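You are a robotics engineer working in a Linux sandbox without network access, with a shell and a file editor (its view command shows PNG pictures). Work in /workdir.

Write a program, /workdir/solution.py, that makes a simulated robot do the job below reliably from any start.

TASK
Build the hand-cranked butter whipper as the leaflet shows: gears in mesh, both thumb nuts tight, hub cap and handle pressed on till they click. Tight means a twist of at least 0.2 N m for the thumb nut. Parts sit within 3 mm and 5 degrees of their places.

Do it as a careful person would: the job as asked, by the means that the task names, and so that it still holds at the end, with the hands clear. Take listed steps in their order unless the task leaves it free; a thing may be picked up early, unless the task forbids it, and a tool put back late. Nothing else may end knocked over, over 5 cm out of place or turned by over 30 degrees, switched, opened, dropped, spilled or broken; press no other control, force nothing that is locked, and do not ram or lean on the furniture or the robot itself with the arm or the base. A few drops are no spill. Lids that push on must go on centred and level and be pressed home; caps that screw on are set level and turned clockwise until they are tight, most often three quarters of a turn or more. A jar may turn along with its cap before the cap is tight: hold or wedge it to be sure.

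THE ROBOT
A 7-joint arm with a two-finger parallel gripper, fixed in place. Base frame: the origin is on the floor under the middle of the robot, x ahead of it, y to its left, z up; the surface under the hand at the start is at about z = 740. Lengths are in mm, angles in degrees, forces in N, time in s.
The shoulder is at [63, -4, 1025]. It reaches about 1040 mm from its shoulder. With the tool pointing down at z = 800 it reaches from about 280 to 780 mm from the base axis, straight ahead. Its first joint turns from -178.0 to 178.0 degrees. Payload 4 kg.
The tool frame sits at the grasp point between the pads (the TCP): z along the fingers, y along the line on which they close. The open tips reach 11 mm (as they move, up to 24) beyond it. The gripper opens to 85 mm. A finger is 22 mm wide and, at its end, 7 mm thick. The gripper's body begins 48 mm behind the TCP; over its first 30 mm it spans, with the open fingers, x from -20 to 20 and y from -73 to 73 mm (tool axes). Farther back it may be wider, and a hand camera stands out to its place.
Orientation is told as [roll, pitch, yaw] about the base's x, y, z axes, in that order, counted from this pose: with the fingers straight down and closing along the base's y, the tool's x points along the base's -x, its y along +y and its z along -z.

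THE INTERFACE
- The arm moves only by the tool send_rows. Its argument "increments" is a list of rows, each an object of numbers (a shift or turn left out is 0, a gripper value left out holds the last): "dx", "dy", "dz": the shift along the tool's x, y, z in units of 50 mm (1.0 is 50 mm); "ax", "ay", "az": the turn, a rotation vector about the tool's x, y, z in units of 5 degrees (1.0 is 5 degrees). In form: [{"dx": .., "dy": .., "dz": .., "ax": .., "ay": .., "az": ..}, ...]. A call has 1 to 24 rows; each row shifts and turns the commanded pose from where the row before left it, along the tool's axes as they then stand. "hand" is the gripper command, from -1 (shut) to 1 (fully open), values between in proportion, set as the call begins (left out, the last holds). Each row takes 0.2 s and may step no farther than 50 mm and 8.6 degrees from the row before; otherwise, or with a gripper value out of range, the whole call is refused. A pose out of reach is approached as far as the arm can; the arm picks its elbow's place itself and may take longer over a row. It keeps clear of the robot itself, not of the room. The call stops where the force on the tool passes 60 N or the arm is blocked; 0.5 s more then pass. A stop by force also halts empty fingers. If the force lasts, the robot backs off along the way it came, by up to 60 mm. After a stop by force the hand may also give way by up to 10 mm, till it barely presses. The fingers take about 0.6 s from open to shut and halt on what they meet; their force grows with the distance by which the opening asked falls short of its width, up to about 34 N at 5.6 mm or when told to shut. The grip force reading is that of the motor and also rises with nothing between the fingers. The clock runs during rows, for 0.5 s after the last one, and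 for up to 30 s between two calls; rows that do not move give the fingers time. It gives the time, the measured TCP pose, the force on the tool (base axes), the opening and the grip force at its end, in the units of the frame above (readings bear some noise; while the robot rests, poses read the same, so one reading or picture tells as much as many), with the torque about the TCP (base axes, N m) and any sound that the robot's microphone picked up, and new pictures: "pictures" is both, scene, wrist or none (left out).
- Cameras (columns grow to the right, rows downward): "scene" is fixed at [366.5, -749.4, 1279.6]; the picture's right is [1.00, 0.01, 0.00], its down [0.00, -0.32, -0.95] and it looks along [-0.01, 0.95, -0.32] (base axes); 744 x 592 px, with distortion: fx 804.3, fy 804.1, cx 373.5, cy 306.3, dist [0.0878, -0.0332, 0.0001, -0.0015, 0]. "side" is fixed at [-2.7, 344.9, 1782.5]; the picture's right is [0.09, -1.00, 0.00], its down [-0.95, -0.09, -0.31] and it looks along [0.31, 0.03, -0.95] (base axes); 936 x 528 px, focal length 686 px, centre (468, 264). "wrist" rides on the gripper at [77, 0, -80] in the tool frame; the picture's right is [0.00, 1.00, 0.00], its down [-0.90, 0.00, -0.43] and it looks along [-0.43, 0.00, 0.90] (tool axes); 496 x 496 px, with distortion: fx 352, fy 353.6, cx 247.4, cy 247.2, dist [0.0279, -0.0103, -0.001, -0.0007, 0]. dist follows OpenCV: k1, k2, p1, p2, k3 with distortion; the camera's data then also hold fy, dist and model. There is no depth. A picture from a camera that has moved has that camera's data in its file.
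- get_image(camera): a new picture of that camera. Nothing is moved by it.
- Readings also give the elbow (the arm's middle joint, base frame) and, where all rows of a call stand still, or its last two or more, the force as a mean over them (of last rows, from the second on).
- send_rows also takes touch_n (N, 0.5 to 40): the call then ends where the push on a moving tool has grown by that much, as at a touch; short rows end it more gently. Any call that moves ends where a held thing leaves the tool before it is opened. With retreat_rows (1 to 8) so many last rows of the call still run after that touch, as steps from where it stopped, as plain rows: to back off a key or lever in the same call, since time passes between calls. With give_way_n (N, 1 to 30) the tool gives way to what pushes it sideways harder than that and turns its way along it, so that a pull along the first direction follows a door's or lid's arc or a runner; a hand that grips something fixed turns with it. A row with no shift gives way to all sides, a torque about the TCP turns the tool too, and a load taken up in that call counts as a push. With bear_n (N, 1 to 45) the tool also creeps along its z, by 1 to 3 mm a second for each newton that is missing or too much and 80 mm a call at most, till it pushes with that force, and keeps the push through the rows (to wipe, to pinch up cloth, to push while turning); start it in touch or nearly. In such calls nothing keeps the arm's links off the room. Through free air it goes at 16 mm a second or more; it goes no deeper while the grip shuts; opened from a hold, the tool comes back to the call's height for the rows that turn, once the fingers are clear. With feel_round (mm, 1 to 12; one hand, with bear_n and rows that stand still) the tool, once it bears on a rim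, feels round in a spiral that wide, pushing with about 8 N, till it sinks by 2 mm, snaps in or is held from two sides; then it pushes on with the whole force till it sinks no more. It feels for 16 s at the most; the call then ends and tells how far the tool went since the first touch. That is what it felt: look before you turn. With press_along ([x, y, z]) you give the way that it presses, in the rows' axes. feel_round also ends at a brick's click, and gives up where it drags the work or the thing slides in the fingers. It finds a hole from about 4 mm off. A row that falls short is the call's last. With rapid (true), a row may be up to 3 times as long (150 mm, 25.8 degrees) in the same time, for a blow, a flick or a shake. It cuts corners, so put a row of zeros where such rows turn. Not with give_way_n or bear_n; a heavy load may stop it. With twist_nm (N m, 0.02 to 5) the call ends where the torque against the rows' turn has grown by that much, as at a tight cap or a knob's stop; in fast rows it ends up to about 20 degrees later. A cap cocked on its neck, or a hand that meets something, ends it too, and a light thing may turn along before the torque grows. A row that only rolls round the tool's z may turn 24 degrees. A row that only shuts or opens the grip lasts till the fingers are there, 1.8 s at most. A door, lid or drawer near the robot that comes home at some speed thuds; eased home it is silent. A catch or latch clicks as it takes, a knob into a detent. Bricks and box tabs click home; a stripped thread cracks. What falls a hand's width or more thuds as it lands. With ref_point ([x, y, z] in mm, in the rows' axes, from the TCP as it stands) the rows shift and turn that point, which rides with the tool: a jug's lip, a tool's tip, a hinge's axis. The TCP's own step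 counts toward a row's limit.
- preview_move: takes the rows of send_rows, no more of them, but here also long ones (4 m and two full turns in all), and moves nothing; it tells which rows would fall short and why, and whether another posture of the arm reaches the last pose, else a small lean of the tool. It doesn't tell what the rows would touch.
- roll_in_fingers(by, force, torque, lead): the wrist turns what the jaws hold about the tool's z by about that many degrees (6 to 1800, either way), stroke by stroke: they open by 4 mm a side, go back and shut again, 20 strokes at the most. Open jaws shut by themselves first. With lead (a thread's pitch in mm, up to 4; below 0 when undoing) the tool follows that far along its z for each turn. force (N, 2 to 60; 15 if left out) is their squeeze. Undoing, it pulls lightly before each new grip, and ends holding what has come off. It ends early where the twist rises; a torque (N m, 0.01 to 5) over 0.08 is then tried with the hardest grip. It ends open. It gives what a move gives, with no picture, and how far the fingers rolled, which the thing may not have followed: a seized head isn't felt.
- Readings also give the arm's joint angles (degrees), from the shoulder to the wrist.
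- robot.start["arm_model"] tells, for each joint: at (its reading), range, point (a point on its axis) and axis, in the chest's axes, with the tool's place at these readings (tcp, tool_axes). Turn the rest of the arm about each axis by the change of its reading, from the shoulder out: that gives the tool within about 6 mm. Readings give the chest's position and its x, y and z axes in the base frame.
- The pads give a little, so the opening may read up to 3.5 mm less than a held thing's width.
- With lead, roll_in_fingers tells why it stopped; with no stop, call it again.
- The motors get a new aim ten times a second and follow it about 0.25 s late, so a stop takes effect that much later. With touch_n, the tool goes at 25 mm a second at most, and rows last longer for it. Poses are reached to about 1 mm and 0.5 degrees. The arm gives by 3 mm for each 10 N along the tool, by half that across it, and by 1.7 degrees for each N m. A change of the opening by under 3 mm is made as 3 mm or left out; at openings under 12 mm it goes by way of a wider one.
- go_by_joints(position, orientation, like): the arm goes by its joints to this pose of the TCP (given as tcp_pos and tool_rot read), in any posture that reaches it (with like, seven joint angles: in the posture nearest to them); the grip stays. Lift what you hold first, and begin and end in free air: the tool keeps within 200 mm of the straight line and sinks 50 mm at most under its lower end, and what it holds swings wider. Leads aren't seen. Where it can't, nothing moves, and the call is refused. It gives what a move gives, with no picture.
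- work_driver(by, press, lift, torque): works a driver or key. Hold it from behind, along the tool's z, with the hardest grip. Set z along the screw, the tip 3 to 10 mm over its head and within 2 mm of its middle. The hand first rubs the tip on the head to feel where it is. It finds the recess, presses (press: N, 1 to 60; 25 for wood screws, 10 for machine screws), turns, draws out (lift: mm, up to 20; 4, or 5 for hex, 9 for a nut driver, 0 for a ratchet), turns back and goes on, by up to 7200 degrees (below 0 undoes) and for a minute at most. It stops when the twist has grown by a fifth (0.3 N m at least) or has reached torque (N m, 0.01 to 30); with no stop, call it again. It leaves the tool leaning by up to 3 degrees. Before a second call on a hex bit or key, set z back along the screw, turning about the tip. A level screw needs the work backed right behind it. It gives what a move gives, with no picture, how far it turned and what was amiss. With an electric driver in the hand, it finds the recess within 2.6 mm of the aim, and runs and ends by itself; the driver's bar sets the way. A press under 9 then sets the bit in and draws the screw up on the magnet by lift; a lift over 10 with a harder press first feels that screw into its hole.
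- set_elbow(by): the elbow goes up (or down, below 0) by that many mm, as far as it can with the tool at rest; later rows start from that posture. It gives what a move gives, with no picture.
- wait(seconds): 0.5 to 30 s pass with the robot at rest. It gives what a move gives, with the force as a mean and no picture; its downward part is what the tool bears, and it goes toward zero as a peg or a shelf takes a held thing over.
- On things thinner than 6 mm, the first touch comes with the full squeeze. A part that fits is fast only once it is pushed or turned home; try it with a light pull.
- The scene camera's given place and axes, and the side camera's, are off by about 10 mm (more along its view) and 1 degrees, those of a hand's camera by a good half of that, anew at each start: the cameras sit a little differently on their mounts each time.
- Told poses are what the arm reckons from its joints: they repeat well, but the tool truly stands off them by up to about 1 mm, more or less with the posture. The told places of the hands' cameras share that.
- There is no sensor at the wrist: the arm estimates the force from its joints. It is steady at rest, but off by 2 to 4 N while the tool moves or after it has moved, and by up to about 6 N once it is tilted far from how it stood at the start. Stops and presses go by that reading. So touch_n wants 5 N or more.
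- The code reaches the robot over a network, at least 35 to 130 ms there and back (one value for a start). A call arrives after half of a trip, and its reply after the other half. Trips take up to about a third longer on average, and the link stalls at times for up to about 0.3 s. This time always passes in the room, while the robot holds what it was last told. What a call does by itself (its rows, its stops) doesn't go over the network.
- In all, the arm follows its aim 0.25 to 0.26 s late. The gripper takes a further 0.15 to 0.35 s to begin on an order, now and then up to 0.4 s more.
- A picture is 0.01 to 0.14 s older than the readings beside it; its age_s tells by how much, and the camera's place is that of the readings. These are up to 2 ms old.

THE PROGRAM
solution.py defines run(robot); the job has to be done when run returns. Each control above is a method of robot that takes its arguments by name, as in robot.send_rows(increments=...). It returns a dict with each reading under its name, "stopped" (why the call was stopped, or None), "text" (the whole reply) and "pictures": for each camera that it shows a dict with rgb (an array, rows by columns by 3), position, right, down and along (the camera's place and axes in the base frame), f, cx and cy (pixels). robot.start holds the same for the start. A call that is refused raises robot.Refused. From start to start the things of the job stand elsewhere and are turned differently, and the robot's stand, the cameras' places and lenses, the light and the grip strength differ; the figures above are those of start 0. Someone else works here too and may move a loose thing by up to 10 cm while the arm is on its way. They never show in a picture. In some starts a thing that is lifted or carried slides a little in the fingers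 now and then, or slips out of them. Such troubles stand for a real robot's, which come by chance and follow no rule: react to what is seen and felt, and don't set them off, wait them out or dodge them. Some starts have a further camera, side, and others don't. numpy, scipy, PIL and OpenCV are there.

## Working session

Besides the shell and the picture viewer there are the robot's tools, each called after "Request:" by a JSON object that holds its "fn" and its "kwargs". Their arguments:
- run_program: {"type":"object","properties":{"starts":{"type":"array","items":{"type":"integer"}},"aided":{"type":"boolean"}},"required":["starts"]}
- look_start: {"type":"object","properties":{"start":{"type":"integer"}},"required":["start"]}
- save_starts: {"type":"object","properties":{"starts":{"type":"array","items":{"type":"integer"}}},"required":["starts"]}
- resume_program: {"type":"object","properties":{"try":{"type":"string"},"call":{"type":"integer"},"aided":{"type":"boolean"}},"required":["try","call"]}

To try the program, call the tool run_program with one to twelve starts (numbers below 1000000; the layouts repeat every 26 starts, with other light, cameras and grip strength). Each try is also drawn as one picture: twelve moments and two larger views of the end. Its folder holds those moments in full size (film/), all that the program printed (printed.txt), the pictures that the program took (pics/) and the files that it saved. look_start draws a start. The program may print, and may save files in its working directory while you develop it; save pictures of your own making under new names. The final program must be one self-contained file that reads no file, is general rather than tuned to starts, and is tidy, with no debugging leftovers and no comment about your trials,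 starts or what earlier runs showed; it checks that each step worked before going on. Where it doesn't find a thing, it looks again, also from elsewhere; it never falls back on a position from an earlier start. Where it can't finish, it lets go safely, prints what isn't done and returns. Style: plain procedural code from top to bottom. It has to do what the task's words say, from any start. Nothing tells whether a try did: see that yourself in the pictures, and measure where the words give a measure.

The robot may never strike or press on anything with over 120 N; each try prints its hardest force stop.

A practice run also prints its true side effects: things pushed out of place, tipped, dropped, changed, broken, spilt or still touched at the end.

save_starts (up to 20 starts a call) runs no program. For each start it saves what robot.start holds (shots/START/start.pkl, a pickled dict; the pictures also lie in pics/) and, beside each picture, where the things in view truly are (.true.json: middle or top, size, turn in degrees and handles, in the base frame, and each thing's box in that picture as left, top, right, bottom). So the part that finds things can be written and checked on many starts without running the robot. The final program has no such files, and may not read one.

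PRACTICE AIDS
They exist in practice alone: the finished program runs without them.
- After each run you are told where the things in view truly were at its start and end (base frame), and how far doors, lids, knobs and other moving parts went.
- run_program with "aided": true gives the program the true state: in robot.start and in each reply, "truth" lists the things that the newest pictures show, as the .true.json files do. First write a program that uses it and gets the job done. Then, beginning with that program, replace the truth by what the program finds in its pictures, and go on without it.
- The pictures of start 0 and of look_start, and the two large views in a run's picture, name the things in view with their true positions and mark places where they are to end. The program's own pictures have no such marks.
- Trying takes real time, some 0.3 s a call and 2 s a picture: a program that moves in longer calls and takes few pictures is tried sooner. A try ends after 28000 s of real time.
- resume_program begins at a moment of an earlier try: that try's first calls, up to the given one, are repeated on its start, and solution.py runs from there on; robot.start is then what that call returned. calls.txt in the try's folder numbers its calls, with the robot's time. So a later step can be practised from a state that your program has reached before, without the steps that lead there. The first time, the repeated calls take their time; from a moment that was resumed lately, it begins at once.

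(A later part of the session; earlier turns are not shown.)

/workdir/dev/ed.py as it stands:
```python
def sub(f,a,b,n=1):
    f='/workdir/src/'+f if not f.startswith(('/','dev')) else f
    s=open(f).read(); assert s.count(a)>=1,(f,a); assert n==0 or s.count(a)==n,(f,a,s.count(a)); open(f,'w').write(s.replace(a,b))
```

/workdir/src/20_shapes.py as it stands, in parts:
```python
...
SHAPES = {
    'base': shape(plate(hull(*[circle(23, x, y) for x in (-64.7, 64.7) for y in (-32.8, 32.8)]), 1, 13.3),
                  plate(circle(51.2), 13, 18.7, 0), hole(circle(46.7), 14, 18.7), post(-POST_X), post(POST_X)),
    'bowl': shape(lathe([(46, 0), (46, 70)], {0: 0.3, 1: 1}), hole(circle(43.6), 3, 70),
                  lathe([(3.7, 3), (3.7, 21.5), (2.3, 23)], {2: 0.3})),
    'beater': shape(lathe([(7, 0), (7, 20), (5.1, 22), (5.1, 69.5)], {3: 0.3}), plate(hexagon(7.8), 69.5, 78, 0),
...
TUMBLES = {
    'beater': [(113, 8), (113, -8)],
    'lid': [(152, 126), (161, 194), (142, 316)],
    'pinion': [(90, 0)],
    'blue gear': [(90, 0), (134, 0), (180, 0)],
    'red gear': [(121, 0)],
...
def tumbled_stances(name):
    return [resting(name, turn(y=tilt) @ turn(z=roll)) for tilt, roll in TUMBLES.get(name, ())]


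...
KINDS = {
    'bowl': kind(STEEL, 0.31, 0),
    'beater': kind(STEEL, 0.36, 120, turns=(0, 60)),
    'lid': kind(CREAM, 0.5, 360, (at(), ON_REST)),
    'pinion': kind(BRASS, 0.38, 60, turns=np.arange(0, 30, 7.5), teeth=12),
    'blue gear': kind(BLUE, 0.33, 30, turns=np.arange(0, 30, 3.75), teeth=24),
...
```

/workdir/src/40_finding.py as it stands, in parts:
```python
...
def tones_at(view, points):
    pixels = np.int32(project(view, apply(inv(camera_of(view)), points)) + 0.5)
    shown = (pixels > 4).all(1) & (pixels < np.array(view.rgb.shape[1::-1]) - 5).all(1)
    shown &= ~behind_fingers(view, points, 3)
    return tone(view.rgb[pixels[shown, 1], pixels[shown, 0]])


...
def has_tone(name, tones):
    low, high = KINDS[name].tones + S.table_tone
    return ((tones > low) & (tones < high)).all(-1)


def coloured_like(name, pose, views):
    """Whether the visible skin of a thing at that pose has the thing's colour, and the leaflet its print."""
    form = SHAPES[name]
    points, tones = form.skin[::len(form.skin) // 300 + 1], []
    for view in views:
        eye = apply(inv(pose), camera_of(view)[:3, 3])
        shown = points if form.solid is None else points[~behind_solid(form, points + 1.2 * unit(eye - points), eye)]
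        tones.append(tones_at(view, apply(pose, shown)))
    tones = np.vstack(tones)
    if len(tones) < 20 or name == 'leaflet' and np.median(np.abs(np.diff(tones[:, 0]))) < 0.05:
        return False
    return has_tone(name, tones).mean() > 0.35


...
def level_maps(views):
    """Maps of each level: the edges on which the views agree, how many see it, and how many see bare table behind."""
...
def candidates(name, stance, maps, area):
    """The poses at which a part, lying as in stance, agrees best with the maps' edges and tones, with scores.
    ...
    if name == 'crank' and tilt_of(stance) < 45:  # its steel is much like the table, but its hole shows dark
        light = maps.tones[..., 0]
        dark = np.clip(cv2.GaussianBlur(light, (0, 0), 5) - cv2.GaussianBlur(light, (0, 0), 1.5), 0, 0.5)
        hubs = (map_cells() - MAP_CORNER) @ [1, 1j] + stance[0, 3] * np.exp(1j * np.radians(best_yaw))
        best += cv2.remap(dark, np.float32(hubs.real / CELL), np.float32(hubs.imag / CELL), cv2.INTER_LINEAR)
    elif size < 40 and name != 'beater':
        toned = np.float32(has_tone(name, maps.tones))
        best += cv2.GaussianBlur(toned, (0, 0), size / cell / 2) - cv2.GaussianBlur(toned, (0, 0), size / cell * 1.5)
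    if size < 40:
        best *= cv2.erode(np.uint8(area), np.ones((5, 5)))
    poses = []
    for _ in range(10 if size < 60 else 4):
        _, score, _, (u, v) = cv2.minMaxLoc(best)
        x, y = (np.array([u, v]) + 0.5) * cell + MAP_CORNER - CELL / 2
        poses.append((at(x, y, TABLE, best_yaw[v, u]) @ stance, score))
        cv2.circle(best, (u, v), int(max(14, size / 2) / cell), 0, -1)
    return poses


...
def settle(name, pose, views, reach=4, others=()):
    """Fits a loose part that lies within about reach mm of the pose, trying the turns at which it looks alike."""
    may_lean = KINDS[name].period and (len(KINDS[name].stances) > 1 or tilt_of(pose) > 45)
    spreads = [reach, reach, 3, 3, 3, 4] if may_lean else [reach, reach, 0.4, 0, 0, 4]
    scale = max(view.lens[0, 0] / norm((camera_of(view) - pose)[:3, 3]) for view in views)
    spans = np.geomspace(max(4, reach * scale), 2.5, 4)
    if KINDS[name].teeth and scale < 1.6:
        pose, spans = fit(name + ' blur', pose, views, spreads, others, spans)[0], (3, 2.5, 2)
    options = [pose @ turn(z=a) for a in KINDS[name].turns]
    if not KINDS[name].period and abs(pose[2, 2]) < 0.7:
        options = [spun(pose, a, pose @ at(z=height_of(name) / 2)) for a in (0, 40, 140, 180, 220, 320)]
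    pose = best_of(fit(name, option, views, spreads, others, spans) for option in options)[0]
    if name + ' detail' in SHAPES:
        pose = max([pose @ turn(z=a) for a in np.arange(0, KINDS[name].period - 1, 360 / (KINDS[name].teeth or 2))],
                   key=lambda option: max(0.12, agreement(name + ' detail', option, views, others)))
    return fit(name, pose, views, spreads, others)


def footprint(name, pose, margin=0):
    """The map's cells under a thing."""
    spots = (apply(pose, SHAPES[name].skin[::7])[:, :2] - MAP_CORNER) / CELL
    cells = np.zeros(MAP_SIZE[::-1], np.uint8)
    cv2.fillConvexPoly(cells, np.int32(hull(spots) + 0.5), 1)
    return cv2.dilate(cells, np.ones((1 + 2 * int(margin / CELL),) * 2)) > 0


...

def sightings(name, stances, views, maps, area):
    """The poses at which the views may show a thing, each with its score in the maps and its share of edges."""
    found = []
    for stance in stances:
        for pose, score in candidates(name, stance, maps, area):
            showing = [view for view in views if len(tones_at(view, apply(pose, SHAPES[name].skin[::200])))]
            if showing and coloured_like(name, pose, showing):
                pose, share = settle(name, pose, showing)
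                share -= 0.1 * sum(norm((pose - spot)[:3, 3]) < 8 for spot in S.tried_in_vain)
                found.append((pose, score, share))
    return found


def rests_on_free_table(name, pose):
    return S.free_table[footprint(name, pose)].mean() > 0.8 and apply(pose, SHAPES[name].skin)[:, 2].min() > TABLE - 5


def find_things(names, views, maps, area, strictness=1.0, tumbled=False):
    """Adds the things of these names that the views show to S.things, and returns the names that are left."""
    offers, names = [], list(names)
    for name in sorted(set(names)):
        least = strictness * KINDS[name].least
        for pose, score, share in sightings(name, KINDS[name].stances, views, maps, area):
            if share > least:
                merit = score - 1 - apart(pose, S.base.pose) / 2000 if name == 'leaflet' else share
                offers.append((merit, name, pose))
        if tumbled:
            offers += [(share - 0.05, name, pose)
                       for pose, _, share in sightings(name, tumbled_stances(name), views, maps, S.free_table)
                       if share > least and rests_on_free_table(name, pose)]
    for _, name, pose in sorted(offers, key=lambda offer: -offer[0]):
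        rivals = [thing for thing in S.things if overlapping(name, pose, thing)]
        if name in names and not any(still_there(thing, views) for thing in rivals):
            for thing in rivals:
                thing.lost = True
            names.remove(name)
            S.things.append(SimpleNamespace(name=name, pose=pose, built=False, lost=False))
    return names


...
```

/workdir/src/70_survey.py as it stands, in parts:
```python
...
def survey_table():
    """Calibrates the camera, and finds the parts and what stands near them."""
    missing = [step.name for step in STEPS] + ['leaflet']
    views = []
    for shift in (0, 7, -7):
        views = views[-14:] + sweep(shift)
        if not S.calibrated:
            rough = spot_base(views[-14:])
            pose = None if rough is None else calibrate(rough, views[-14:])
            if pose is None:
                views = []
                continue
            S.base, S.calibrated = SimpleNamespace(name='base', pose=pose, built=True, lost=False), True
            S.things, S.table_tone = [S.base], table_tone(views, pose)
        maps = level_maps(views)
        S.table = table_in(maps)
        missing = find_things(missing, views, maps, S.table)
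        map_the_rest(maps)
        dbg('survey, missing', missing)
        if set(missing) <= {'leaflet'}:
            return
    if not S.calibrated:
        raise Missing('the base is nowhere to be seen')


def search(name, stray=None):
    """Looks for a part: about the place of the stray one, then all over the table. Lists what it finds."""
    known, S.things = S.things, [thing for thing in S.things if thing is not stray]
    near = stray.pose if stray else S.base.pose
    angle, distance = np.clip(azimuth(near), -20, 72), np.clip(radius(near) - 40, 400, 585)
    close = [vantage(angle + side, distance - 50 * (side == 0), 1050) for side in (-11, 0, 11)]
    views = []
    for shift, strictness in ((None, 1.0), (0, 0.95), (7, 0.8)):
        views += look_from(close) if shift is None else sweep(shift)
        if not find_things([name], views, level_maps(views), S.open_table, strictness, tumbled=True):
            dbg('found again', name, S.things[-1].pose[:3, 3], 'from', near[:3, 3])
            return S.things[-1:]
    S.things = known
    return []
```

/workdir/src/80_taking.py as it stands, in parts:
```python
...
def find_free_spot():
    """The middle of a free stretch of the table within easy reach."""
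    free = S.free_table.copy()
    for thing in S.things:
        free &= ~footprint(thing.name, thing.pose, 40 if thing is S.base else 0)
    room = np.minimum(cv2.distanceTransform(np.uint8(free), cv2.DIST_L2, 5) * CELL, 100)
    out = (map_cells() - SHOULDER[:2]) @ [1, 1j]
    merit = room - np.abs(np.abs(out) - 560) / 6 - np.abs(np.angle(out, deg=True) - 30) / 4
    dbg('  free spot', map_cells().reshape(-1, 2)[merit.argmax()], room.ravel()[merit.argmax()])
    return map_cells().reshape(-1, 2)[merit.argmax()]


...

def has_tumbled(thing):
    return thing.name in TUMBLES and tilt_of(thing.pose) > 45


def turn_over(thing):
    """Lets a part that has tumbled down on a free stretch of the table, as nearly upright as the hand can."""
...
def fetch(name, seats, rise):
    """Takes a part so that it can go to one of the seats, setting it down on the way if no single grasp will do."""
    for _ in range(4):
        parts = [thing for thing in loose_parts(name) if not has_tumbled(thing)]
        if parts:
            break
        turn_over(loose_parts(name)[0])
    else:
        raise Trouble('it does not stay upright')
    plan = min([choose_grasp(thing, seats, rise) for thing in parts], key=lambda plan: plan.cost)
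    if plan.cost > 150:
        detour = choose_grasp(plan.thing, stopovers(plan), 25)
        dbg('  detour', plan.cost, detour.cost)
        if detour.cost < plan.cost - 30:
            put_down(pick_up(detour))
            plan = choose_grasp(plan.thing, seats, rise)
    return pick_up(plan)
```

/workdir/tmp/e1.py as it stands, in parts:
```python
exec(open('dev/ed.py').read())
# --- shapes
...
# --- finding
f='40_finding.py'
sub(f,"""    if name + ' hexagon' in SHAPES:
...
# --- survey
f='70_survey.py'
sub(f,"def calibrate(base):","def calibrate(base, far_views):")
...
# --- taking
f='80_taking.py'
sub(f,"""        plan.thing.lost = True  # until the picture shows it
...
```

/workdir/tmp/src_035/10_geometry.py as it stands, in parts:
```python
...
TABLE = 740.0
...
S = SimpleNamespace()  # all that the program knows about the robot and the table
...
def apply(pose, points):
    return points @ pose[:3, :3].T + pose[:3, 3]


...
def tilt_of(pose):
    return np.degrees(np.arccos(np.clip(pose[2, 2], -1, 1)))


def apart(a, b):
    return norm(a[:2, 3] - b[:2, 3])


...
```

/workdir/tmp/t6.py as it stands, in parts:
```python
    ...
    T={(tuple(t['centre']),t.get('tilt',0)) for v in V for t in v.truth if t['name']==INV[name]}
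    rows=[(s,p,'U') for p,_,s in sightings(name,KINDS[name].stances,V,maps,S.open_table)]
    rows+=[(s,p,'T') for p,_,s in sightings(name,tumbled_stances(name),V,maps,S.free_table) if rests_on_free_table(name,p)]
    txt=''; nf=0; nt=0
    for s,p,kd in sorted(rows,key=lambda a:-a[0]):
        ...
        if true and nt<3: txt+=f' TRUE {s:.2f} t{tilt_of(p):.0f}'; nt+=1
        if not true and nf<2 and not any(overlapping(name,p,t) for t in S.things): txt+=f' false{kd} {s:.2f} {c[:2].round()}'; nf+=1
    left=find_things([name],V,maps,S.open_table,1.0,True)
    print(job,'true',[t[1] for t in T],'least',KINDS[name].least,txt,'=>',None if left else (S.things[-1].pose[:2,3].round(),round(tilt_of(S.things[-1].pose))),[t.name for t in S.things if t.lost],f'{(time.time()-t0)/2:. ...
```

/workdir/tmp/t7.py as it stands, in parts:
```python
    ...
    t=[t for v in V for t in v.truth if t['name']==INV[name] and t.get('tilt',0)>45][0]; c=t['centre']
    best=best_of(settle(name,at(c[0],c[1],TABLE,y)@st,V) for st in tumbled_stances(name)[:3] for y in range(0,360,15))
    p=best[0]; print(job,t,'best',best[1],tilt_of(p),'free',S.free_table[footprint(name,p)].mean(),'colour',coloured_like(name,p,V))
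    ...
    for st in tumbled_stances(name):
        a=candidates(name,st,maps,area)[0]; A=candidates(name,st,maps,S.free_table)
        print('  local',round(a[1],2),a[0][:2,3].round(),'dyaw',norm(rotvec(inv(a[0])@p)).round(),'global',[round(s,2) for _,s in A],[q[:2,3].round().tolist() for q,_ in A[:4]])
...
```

View /workdir/tmp/a.jpg

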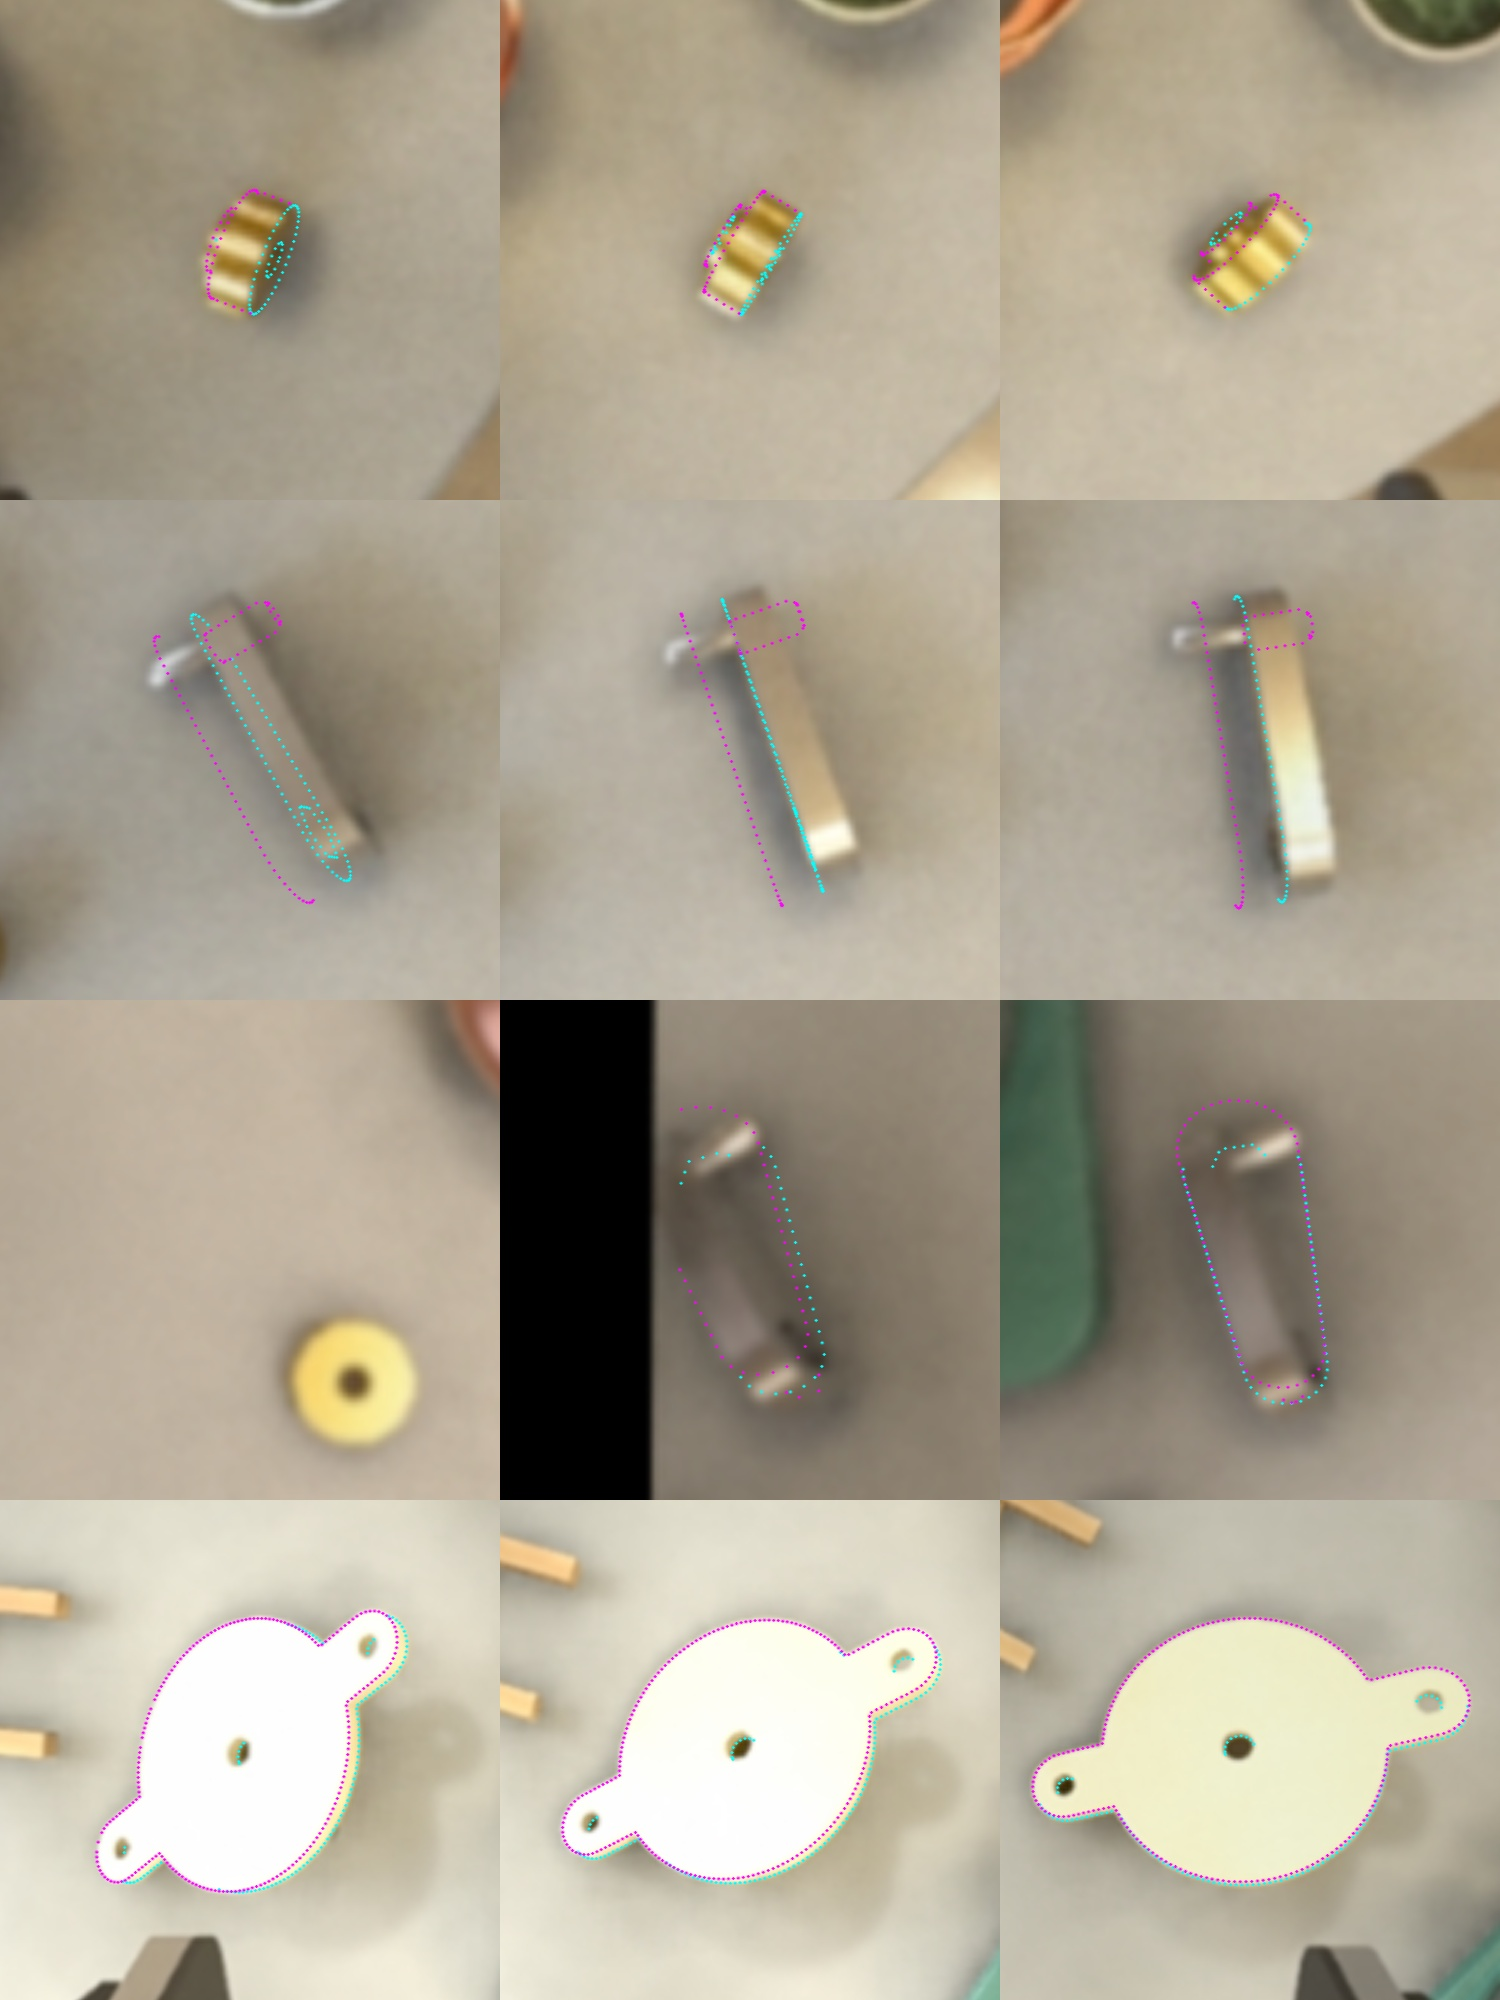

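```bash
cd /workdir && python - <<'E'
exec(open('dev/ed.py').read())
sub('40_finding.py',"for a in (0, 40, 140, 180, 220, 320)]","for a in range(0, 360, 45)]")
sub('40_finding.py',"""    return has_tone(name, tones).mean() > 0.35
""","""    overexposed = tones[:, 0] > np.log(250)
    return (has_tone(name, tones) | overexposed).mean() > 0.35
""")
sub('40_finding.py',"""def rests_on_free_table(name, pose):""","""def vacant_table():
    \"\"\"The cells of the free table on which no known thing stands.\"\"\"
    return S.free_table & ~np.any([footprint(thing.name, thing.pose, 6) for thing in S.things], axis=0)


def rests_on_free_table(name, pose):""")
sub('40_finding.py',"views, maps, S.free_table)","views, maps, vacant_table())")
sub('80_taking.py',"""    free = S.free_table.copy()
    for thing in S.things:
        free &= ~footprint(thing.name, thing.pose, 40 if thing is S.base else 0)
""","""    free = vacant_table() & ~footprint('base', S.base.pose, 40)
""")
E
sed -i 's/V,maps,S.free_table) if/V,maps,vacant_table()) if/' tmp/t6.py; sed -i 's/candidates(name,st,maps,S.free_table)/candidates(name,st,maps,vacant_table())/; s/^    V=\[getv/    S.things=[SimpleNamespace(name=a,pose=p,built=b,lost=False) for a,p,b in L[k0]["things"]]\n    V=[getv/; s/at(c\[0\],c\[1\],TABLE,y)@st,V) for st in tumbled_stances(name)\[:3\] for y in range(0,360,15)/at(c[0],c[1],TABLE,y)@at(dx)@st,V) for st in tumbled_stances(name)[:2] for dx in (-6,0,6) for y in range(0,360,15)/' tmp/t7.py
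(python tmp/t6.py 040_start162:nut:23 040_start162:crank:90 038_start152:crank:73 038_start152:crank:73:17 038_start153:lid:33 > tmp/o0.txt 2>&1 &); python tmp/t7.py 040_start162:crank:90 038_start152:crank:73; sleep 20; cat tmp/o0.txt
```

```text
040_start162:crank:90 {'name': 'crank arm', 'centre': [467.0, 302.0, 752.0], 'size': [71.0, 28.0, 26.0], 'yaw': 54.0, 'tilt': 90, 'foot_top_z': [734.0, 769.0]} best 0.6559777989234518 90.98972190333143 free 1.0 colour True
  local 0.33 [445. 298.] dyaw 179.0 global [0.58, 0.55, 0.53, 0.53, 0.52, 0.52, 0.52, 0.51, 0.51, 0.5] [[408.0, 665.0], [420.0, 653.0], [242.0, 497.0], [766.0, 101.0]]
  local 0.36 [469. 282.] dyaw 2.0 global [0.57, 0.53, 0.52, 0.51, 0.51, 0.5, 0.5, 0.5, 0.49, 0.49] [[378.0, 693.0], [474.0, 597.0], [392.0, 683.0], [233.0, 504.0]]
  local 0.37 [455. 280.] dyaw 108.0 global [0.68, 0.64, 0.61, 0.59, 0.58, 0.58, 0.56, 0.56, 0.55, 0.54] [[412.0, 657.0], [767.0, 100.0], [426.0, 643.0], [498.0, 571.0]]
  local 0.38 [481. 319.] dyaw 180.0 global [0.68, 0.63, 0.63, 0.58, 0.58, 0.56, 0.56, 0.56, 0.54, 0.54] [[375.0, 699.0], [388.0, 684.0], [798.0, 131.0], [612.0, -48.0]]
038_start152:crank:73 {'name': 'crank arm', 'centre': [408.0, 494.0, 752.0], 'size': [71.0, 28.0, 26.0], 'yaw': 63.0, 'tilt': 90, 'foot_top_z': [734.0, 769.0]} best 0.36864889521264793 89.52147822982613 free 1.0 colour True
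  local 0.41 [386. 481.] dyaw 180.0 global [0.5, 0.5, 0.48, 0.48, 0.48, 0.47, 0.47, 0.47, 0.46, 0.46] [[522.0, 607.0], [510.0, 621.0], [828.0, 95.0], [584.0, 553.0]]
  local 0.35 [403. 469.] dyaw 1.0 global [0.49, 0.48, 0.48, 0.47, 0.47, 0.46, 0.46, 0.46, 0.45, 0.44] [[480.0, 649.0], [550.0, 584.0], [493.0, 636.0], [823.0, 39.0]]
  local 0.39 [428. 513.] dyaw 171.0 global [0.61, 0.6, 0.6, 0.59, 0.59, 0.58, 0.58, 0.57, 0.57, 0.56] [[580.0, 55.0], [566.0, 69.0], [656.0, -21.0], [594.0, 41.0]]
  local 0.36 [390. 476.] dyaw 75.0 global [0.61, 0.61, 0.6, 0.59, 0.58, 0.58, 0.58, 0.57, 0.57, 0.56] [[621.0, 13.0], [695.0, -61.0], [599.0, 35.0], [635.0, -1.0]]
040_start162:nut:23 true [90, 0] least 0.58  TRUE 0.76 t90 TRUE 0.71 t90 TRUE 0.47 t0 falseU 0.25 [553. 234.] falseU 0.20 [566. 154.] => (array([629.,  13.]), 90) [] 5s
040_start162:crank:90 true [90] least 0.42  falseT 0.19 [240. 505.] falseT 0.15 [228. 517.] => None [] 18s
038_start152:crank:73 true [90] least 0.42  falseU 0.24 [404. 295.] falseU 0.23 [395. 277.] => None [] 17s
```

```bash
cd /workdir && python - <<'E'
exec(open('dev/ed.py').read())
sub('40_finding.py',"""    if size < 40:
        best *= cv2.erode(np.uint8(area), np.ones((5, 5)))
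""","""    if size < 40:
        best *= cv2.erode(np.uint8(area), np.ones((19, 19) if size > 30 and tilt_of(stance) > 45 else (5, 5)))
""")
E
(python tmp/t6.py 038_start152:crank:73 038_start152:crank:73:17 038_start153:lid:33 > tmp/o0.txt 2>&1 &); python tmp/t6.py 040_start162:crank:90 040_start162:crank:94; python tmp/t7.py 040_start162:crank:90;  sleep 20; cat tmp/o0.txt
```

```text
040_start162:crank:90 true [90] least 0.42  falseT 0.32 [636. -23.] falseT 0.25 [603.  -8.] => None [] 22s
040_start162:crank:94 true [90] least 0.42  falseU 0.58 [953. 160.] falseU 0.35 [926. -96.] => (array([938., 177.]), 0) [] 16s
040_start162:crank:90 {'name': 'crank arm', 'centre': [467.0, 302.0, 752.0], 'size': [71.0, 28.0, 26.0], 'yaw': 54.0, 'tilt': 90, 'foot_top_z': [734.0, 769.0]} best 0.6559777989234518 90.98972190333143 free 1.0 colour True
  local 0.0 [-256. -463.] dyaw 178.0 global [0.52, 0.51, 0.49, 0.47, 0.46, 0.45, 0.43, 0.42, 0.4, 0.4] [[201.0, 482.0], [177.0, 489.0], [161.0, 495.0], [217.0, 468.0]]
  local 0.0 [-256. -417.] dyaw 144.0 global [0.51, 0.5, 0.48, 0.47, 0.45, 0.45, 0.43, 0.42, 0.41, 0.41] [[233.0, 504.0], [217.0, 489.0], [218.0, 513.0], [226.0, 512.0]]
  local 0.0 [-265. -458.] dyaw 108.0 global [0.54, 0.51, 0.5, 0.47, 0.46, 0.44, 0.43, 0.43, 0.43, 0.43] [[232.0, 505.0], [247.0, 486.0], [177.0, 508.0], [635.0, -6.0]]
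  local 0.0 [-265. -422.] dyaw 129.0 global [0.54, 0.5, 0.49, 0.48, 0.48, 0.47, 0.44, 0.44, 0.43, 0.43] [[186.0, 493.0], [222.0, 514.0], [211.0, 475.0], [615.0, 14.0]]
038_start152:crank:73 true [90] least 0.42  falseU 0.24 [404. 295.] falseU 0.23 [395. 277.] => None [] 28s
038_start152:crank:73:17 true [90] least 0.42  falseU 0.34 [982. -75.] falseU 0.23 [412. 298.] => None [] 17s
038_start153:lid:33 true [152] least 0.5  TRUE 0.84 t152 TRUE 0.48 t164 TRUE 0.43 t19 => (array([242., 598.]), 152) [] 4s
038_start152:crank:73:17 true [90] least 0.42  falseU 0.34 [982. -75.] TRUE 0.27 t99 falseU 0.23 [412. 298.] => None [] 29s
038_start153:lid:33 true [152] least 0.5  TRUE 0.84 t152 TRUE 0.48 t164 TRUE 0.43 t19 => (array([242., 598.]), 152) [] 8s
```

```bash
cd /workdir && python - <<'E'
exec(open('dev/ed.py').read())
sub('40_finding.py',"np.ones((19, 19) if size > 30 and tilt_of(stance) > 45 else (5, 5))","np.ones((5, 5))")
s=open('src/40_finding.py').read()
a=s.index("def sightings("); b=s.index("    for _, name, pose in sorted(offers")
s=s[:a]+'''def vacant_table():
    """The cells of the free table on which no known thing stands."""
    return S.free_table & ~np.any([footprint(thing.name, thing.pose, 6) for thing in S.things], axis=0)


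def has_tumbled(name, pose):
    return name in TUMBLES and tilt_of(pose) > 45


def doubt(name, pose):
    """What speaks against a find: that it was tried in vain, or has tumbled, above all where nothing could lie."""
    amount = 0.1 * sum(norm((pose - spot)[:3, 3]) < 8 for spot in S.tried_in_vain)
    if has_tumbled(name, pose):
        sunk = apply(pose, SHAPES[name].skin)[:, 2].min() < TABLE - 5
        amount += 1 if sunk or S.free_table[footprint(name, pose)].mean() < 0.8 else 0.05
    return amount


def find_things(names, views, maps, area, strictness=1.0, tumbled=False):
    """Adds the things of these names that the views show to S.things, and returns the names that are left."""
    offers, names = [], list(names)
    for name in sorted(set(names)):
        for stance in [*KINDS[name].stances, *(tumbled_stances(name) if tumbled else ())]:
            for pose, score in candidates(name, stance, maps, area):
                showing = [view for view in views if len(tones_at(view, apply(pose, SHAPES[name].skin[::200])))]
                if showing and coloured_like(name, pose, showing):
                    pose, share = settle(name, pose, showing)
                    share -= doubt(name, pose)
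                    if share > strictness * KINDS[name].least:
                        merit = score - 1 - apart(pose, S.base.pose) / 2000 if name == 'leaflet' else share
                        offers.append((merit, name, pose))
'''+s[b:]
open('src/40_finding.py','w').write(s)
sub('70_survey.py',"""        if not find_things([name], views, level_maps(views), S.open_table, strictness, tumbled=True):
""","""        maps = level_maps(views)
        area = S.open_table if shift else vacant_table() & (maps.seen[0] > 1.5)
        if not find_things([name], views, maps, area, strictness, tumbled=True):
""")
sub('80_taking.py','''def has_tumbled(thing):
    return thing.name in TUMBLES and tilt_of(thing.pose) > 45


''','')
sub('80_taking.py',"if not has_tumbled(thing)]","if not has_tumbled(name, thing.pose)]")
s=open('tmp/t6.py').read()
a=s.index("    rows=[(s,p,'U')"); b=s.index("    txt=''; nf")
s=s[:a]+'''    area=vacant_table()&(maps.seen[0]>1.5); rows=[]; _settle=globals().setdefault('_settle',settle)
    def settle(n,p,W,*a):
        q,s=_settle(n,p,W,*a); rows.append((s-doubt(n,q),q,'T' if tilt_of(q)>45 else 'U')); return q,s
    things=list(S.things); left=find_things([name],V,maps,area,1.0,True)
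'''+s[b:]
s=s.replace("    left=find_things([name],V,maps,S.open_table,1.0,True)\n","").replace("for t in S.things): txt","for t in things): txt").replace("(time.time()-t0)/2","time.time()-t0")
open('tmp/t6.py','w').write(s)
E
(python tmp/t6.py 040_start162:nut:23 040_start162:crank:90 040_start162:crank:90:17 040_start162:crank:94 "040_start162:red gear:116" 040_start163:pinion:201 040_start163:sleeve:56 040_start163:sleeve:63:17 040_start163:cap:23 040_start163:cap:37 038_start152:crank:73 038_start155:bowl:23 > tmp/o0.txt 2>&1 &); python tmp/t6.py 040_start160:lid:23 040_start160:lid:30 040_start160:nut:67 040_start161:beater:23 "040_start161:blue gear:70" "040_start161:blue gear:63" 040_start161:cap:118 040_start161:cap:125:17 038_start153:lid:33 038_start157:beater:28 038_start154:nut:82 038_start154:nut:101; sleep 45; cat tmp/o0.txt; grep -n "found again" runs/03[1258]*/log.txt | cut -c1-150
```

```text
040_start160:lid:23 true [152] least 0.5  TRUE 0.74 t152 TRUE 0.54 t161 TRUE 0.38 t16 => (array([451., 415.]), 152) [] 7s
040_start160:lid:30 true [0] least 0.5  TRUE 0.90 t0 TRUE 0.90 t0 TRUE -0.08 t179 => (array([480., 244.]), 0) [] 3s
040_start160:nut:67 true [0, 90] least 0.58  TRUE 0.68 t90 TRUE 0.36 t0 TRUE 0.30 t180 => (array([436., 425.]), 90) [] 3s
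040_start161:beater:23 true [114] least 0.36  TRUE 0.66 t116 TRUE 0.51 t115 TRUE 0.37 t0 falseU 0.19 [742. 430.] falseU 0.13 [624.  83.] => (array([756., 469.]), 116) [] 4s
040_start161:blue gear:70 true [] least 0.33  falseT 0.65 [744. 425.] falseT 0.64 [744. 425.] => (array([744., 425.]), 179) [] 12s
040_start161:blue gear:63 true [90] least 0.33  TRUE 0.78 t91 TRUE 0.30 t93 TRUE 0.27 t90 falseU 0.18 [181. 495.] => (array([184., 483.]), 91) [] 10s
040_start161:cap:118 true [90] least 0.54  TRUE 0.73 t90 TRUE 0.57 t0 TRUE 0.46 t180 falseU 0.06 [859.  70.] falseU 0.02 [862.  53.] => (array([586.,  52.]), 90) [] 2s
040_start161:cap:125:17 true [180] least 0.54  TRUE 0.61 t0 falseU 0.10 [360. 860.] falseU 0.09 [889. 370.] => (array([766., 312.]), 0) [] 3s
038_start153:lid:33 true [152] least 0.5  TRUE 0.79 t152 TRUE 0.43 t19 TRUE 0.43 t164 => (array([242., 598.]), 152) [] 4s
038_start157:beater:28 true [114] least 0.36  TRUE 0.63 t115 TRUE 0.53 t116 TRUE 0.34 t0 falseT 0.30 [199. 655.] falseU 0.28 [197. 654.] => (array([199., 650.]), 115) [] 5s
038_start154:nut:82 true [180, 0] least 0.58  TRUE 0.76 t0 TRUE 0.62 t180 TRUE 0.29 t90 falseU 0.21 [416. 589.] falseT 0.19 [414. 592.] => (array([624., 428.]), 0) [] 4s
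038_start154:nut:101 true [0, 180] least 0.58  TRUE 0.75 t0 TRUE 0.60 t180 TRUE 0.29 t90 falseT 0.25 [546. 563.] falseU 0.18 [523. 628.] => (array([594., 441.]), 0) [] 4s
040_start162:nut:23 true [90, 0] least 0.58  TRUE 0.71 t90 TRUE 0.66 t90 TRUE 0.47 t0 falseU 0.11 [646.  -9.] falseU 0.06 [779.   9.] => (array([629.,  13.]), 90) [] 4s
040_start162:crank:90 true [90] least 0.42  falseT 0.11 [273. 469.] falseT 0.09 [265. 470.] => None [] 21s
040_start162:crank:90:17 true [90] least 0.42  falseT 0.25 [236. 611.] falseT 0.22 [237. 621.] => None [] 22s
040_start162:crank:94 true [90] least 0.42  falseU 0.25 [613. -13.] falseU 0.23 [642.  27.] => None [] 16s
040_start162:red gear:116 true [121] least 0.33  TRUE 0.54 t121 TRUE 0.23 t0 TRUE 0.18 t0 falseU 0.18 [446. 234.] falseU 0.15 [453. 246.] => (array([444., 234.]), 121) [] 6s
040_start163:pinion:201 true [90] least 0.38  TRUE 0.67 t89 TRUE 0.28 t0 TRUE 0.24 t90 => (array([553., 225.]), 89) [] 1s
040_start163:sleeve:56 true [0, 90] least 0.57  TRUE 0.78 t90 TRUE 0.39 t0 TRUE 0.38 t0 falseU 0.17 [476. 456.] => (array([547., 232.]), 90) [] 2s
040_start163:sleeve:63:17 true [90, 0] least 0.57  falseT 0.17 [125. 653.] falseU 0.14 [127. 648.] TRUE 0.11 t0 => None [] 2s
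040_start163:cap:23 true [180] least 0.54  TRUE 0.84 t0 TRUE 0.82 t180 TRUE 0.45 t90 falseU 0.12 [344. 523.] falseT 0.08 [345. 522.] => (array([451., 256.]), 0) [] 2s
040_start163:cap:37 true [90] least 0.54  TRUE 0.63 t90 TRUE 0.57 t0 TRUE 0.44 t180 falseU 0.14 [345. 537.] falseT 0.13 [346. 537.] => (array([438., 291.]), 90) [] 3s
038_start152:crank:73 true [90] least 0.42  falseU 0.20 [525. 386.] falseU 0.20 [512. 364.] => None [] 17s
038_start155:bowl:23 true [0] least 0.31  TRUE 0.43 t0 falseU 0.23 [156. 375.] falseU 0.15 [ 75. 454.] => (array([294., 665.]), 0) ['beater'] 1s
runs/031_start103/log.txt:200:326 found again handle [466.4 465.2 753. ] from [425.2 334.  789. ]
runs/031_start83/log.txt:93:113 found again sleeve [145.7 432.1 739.9] from [192.2 378.4 739.8]
runs/031_start87/log.txt:19:39 found again beater [372.4 717.8 739.6] from [357.7 638.3 739.8]
runs/031_start89/log.txt:52:71 found again blue gear [487.7 478.5 740.3] from [463.6 536.1 739.9]
runs/031_start90/log.txt:72:119 found again sleeve [371.1 386.  739.9] from [499.8 375.  740. ]
runs/031_start90/log.txt:84:133 found again sleeve [884.6 245.8 748.5] from [500.  375.2 740. ]
runs/031_start90/log.txt:91:140 found again sleeve [621.1 307.  739.9] from [884.6 245.8 748.5]
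runs/031_start90/log.txt:144:240 found again nut [734.3 112.8 740. ] from [500.6 374.7 740. ]
runs/032_start108/log.txt:169:313 found again crank [166.7 704.8 740.1] from [336.3 609.7 740. ]
runs/032_start111/log.txt:19:37 found again beater [218.3 665.6 740. ] from [213.8 715.8 739.7]
runs/032_start116/log.txt:86:120 found again sleeve [353.9 326.7 739.8] from [370.  386.9 739.5]
runs/032_start116/log.txt:211:349 found again handle [694.2  16.6 753. ] from [687.2   5.3 753. ]
runs/032_start117/log.txt:138:216 found again nut [441.1 506.1 740. ] from [382.6 533.1 740.1]
runs/035_start133/log.txt:8:27 found again bowl [ -2.6 612.8 739.9] from [ 41.  557.2 740.2]
runs/035_start146/log.txt:195:313 found again crank [444.6 430.2 739.9] from [464.2 379.5 775.6]
runs/035_start147/log.txt:57:76 found again blue gear [573.  393.3 740.3] from [482.2 419.9 739.9]
runs/035_start148/log.txt:77:98 found again sleeve [363.4 438.3 739.8] from [314.4 418.5 739.6]
runs/038_start150/log.txt:8:26 found again bowl [125.7 649.  739.8] from [169.  606.3 739.9]
runs/038_start150/log.txt:135:164 found again cap [485.5 441.  740.1] from [627.8 355.2 774.9]
runs/038_start150/log.txt:144:178 found again cap [488.1 444.5 739.8] from [484.8 440.7 774.2]
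runs/038_start150/log.txt:152:192 found again cap [570.7 348.5 740.1] from [487.4 444.5 774.4]
runs/038_start150/log.txt:177:225 found again handle [517.7 460.1 752.9] from [392.3 321.  786.9]
runs/038_start150/log.txt:186:239 found again handle [421.3 357.9 753. ] from [517.6 460.7 787.3]
runs/038_start150/log.txt:195:253 found again handle [417.3 406.8 740. ] from [423.1 356.  787.6]
runs/038_start151/log.txt:68:91 found again red gear [700.6 210.5 740.1] from [718.7 202.5 775.5]
runs/038_start151/log.txt:76:105 found again red gear [702.7 211.1 740. ] from [700.5 210.3 775.2]
runs/038_start151/log.txt:95:130 found again sleeve [605.5 112.9 739.8] from [606.4  76.4 774.5]
runs/038_start154/log.txt:102:126 found again bar [618.5 404.9 739.9] from [719.  337.4 786.6]
runs/038_start154/log.txt:110:140 found again bar [459.4 393.2 739.6] from [617.2 404.8 775.3]
runs/038_start154/log.txt:131:165 found again nut [624.2 428.6 739.6] from [567.3 359.1 775.6]
runs/038_start154/log.txt:139:179 found again nut [453.9 229.9 739.9] from [449.3 204.4 774.9]
runs/038_start154/log.txt:159:205 found again nut [593.9 440.9 739.7] from [626.3 429.7 774.4]
runs/038_start156/log.txt:50:72 found again pinion [408.6 499.3 740.1] from [409.2 498.2 774.9]
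runs/038_start156/log.txt:60:86 found again pinion [373.1 516.5 740. ] from [407.9 499.  775. ]
runs/038_start156/log.txt:91:123 found again blue gear [296.1 366.5 739.7] from [286.7 359.9 774.5]
```

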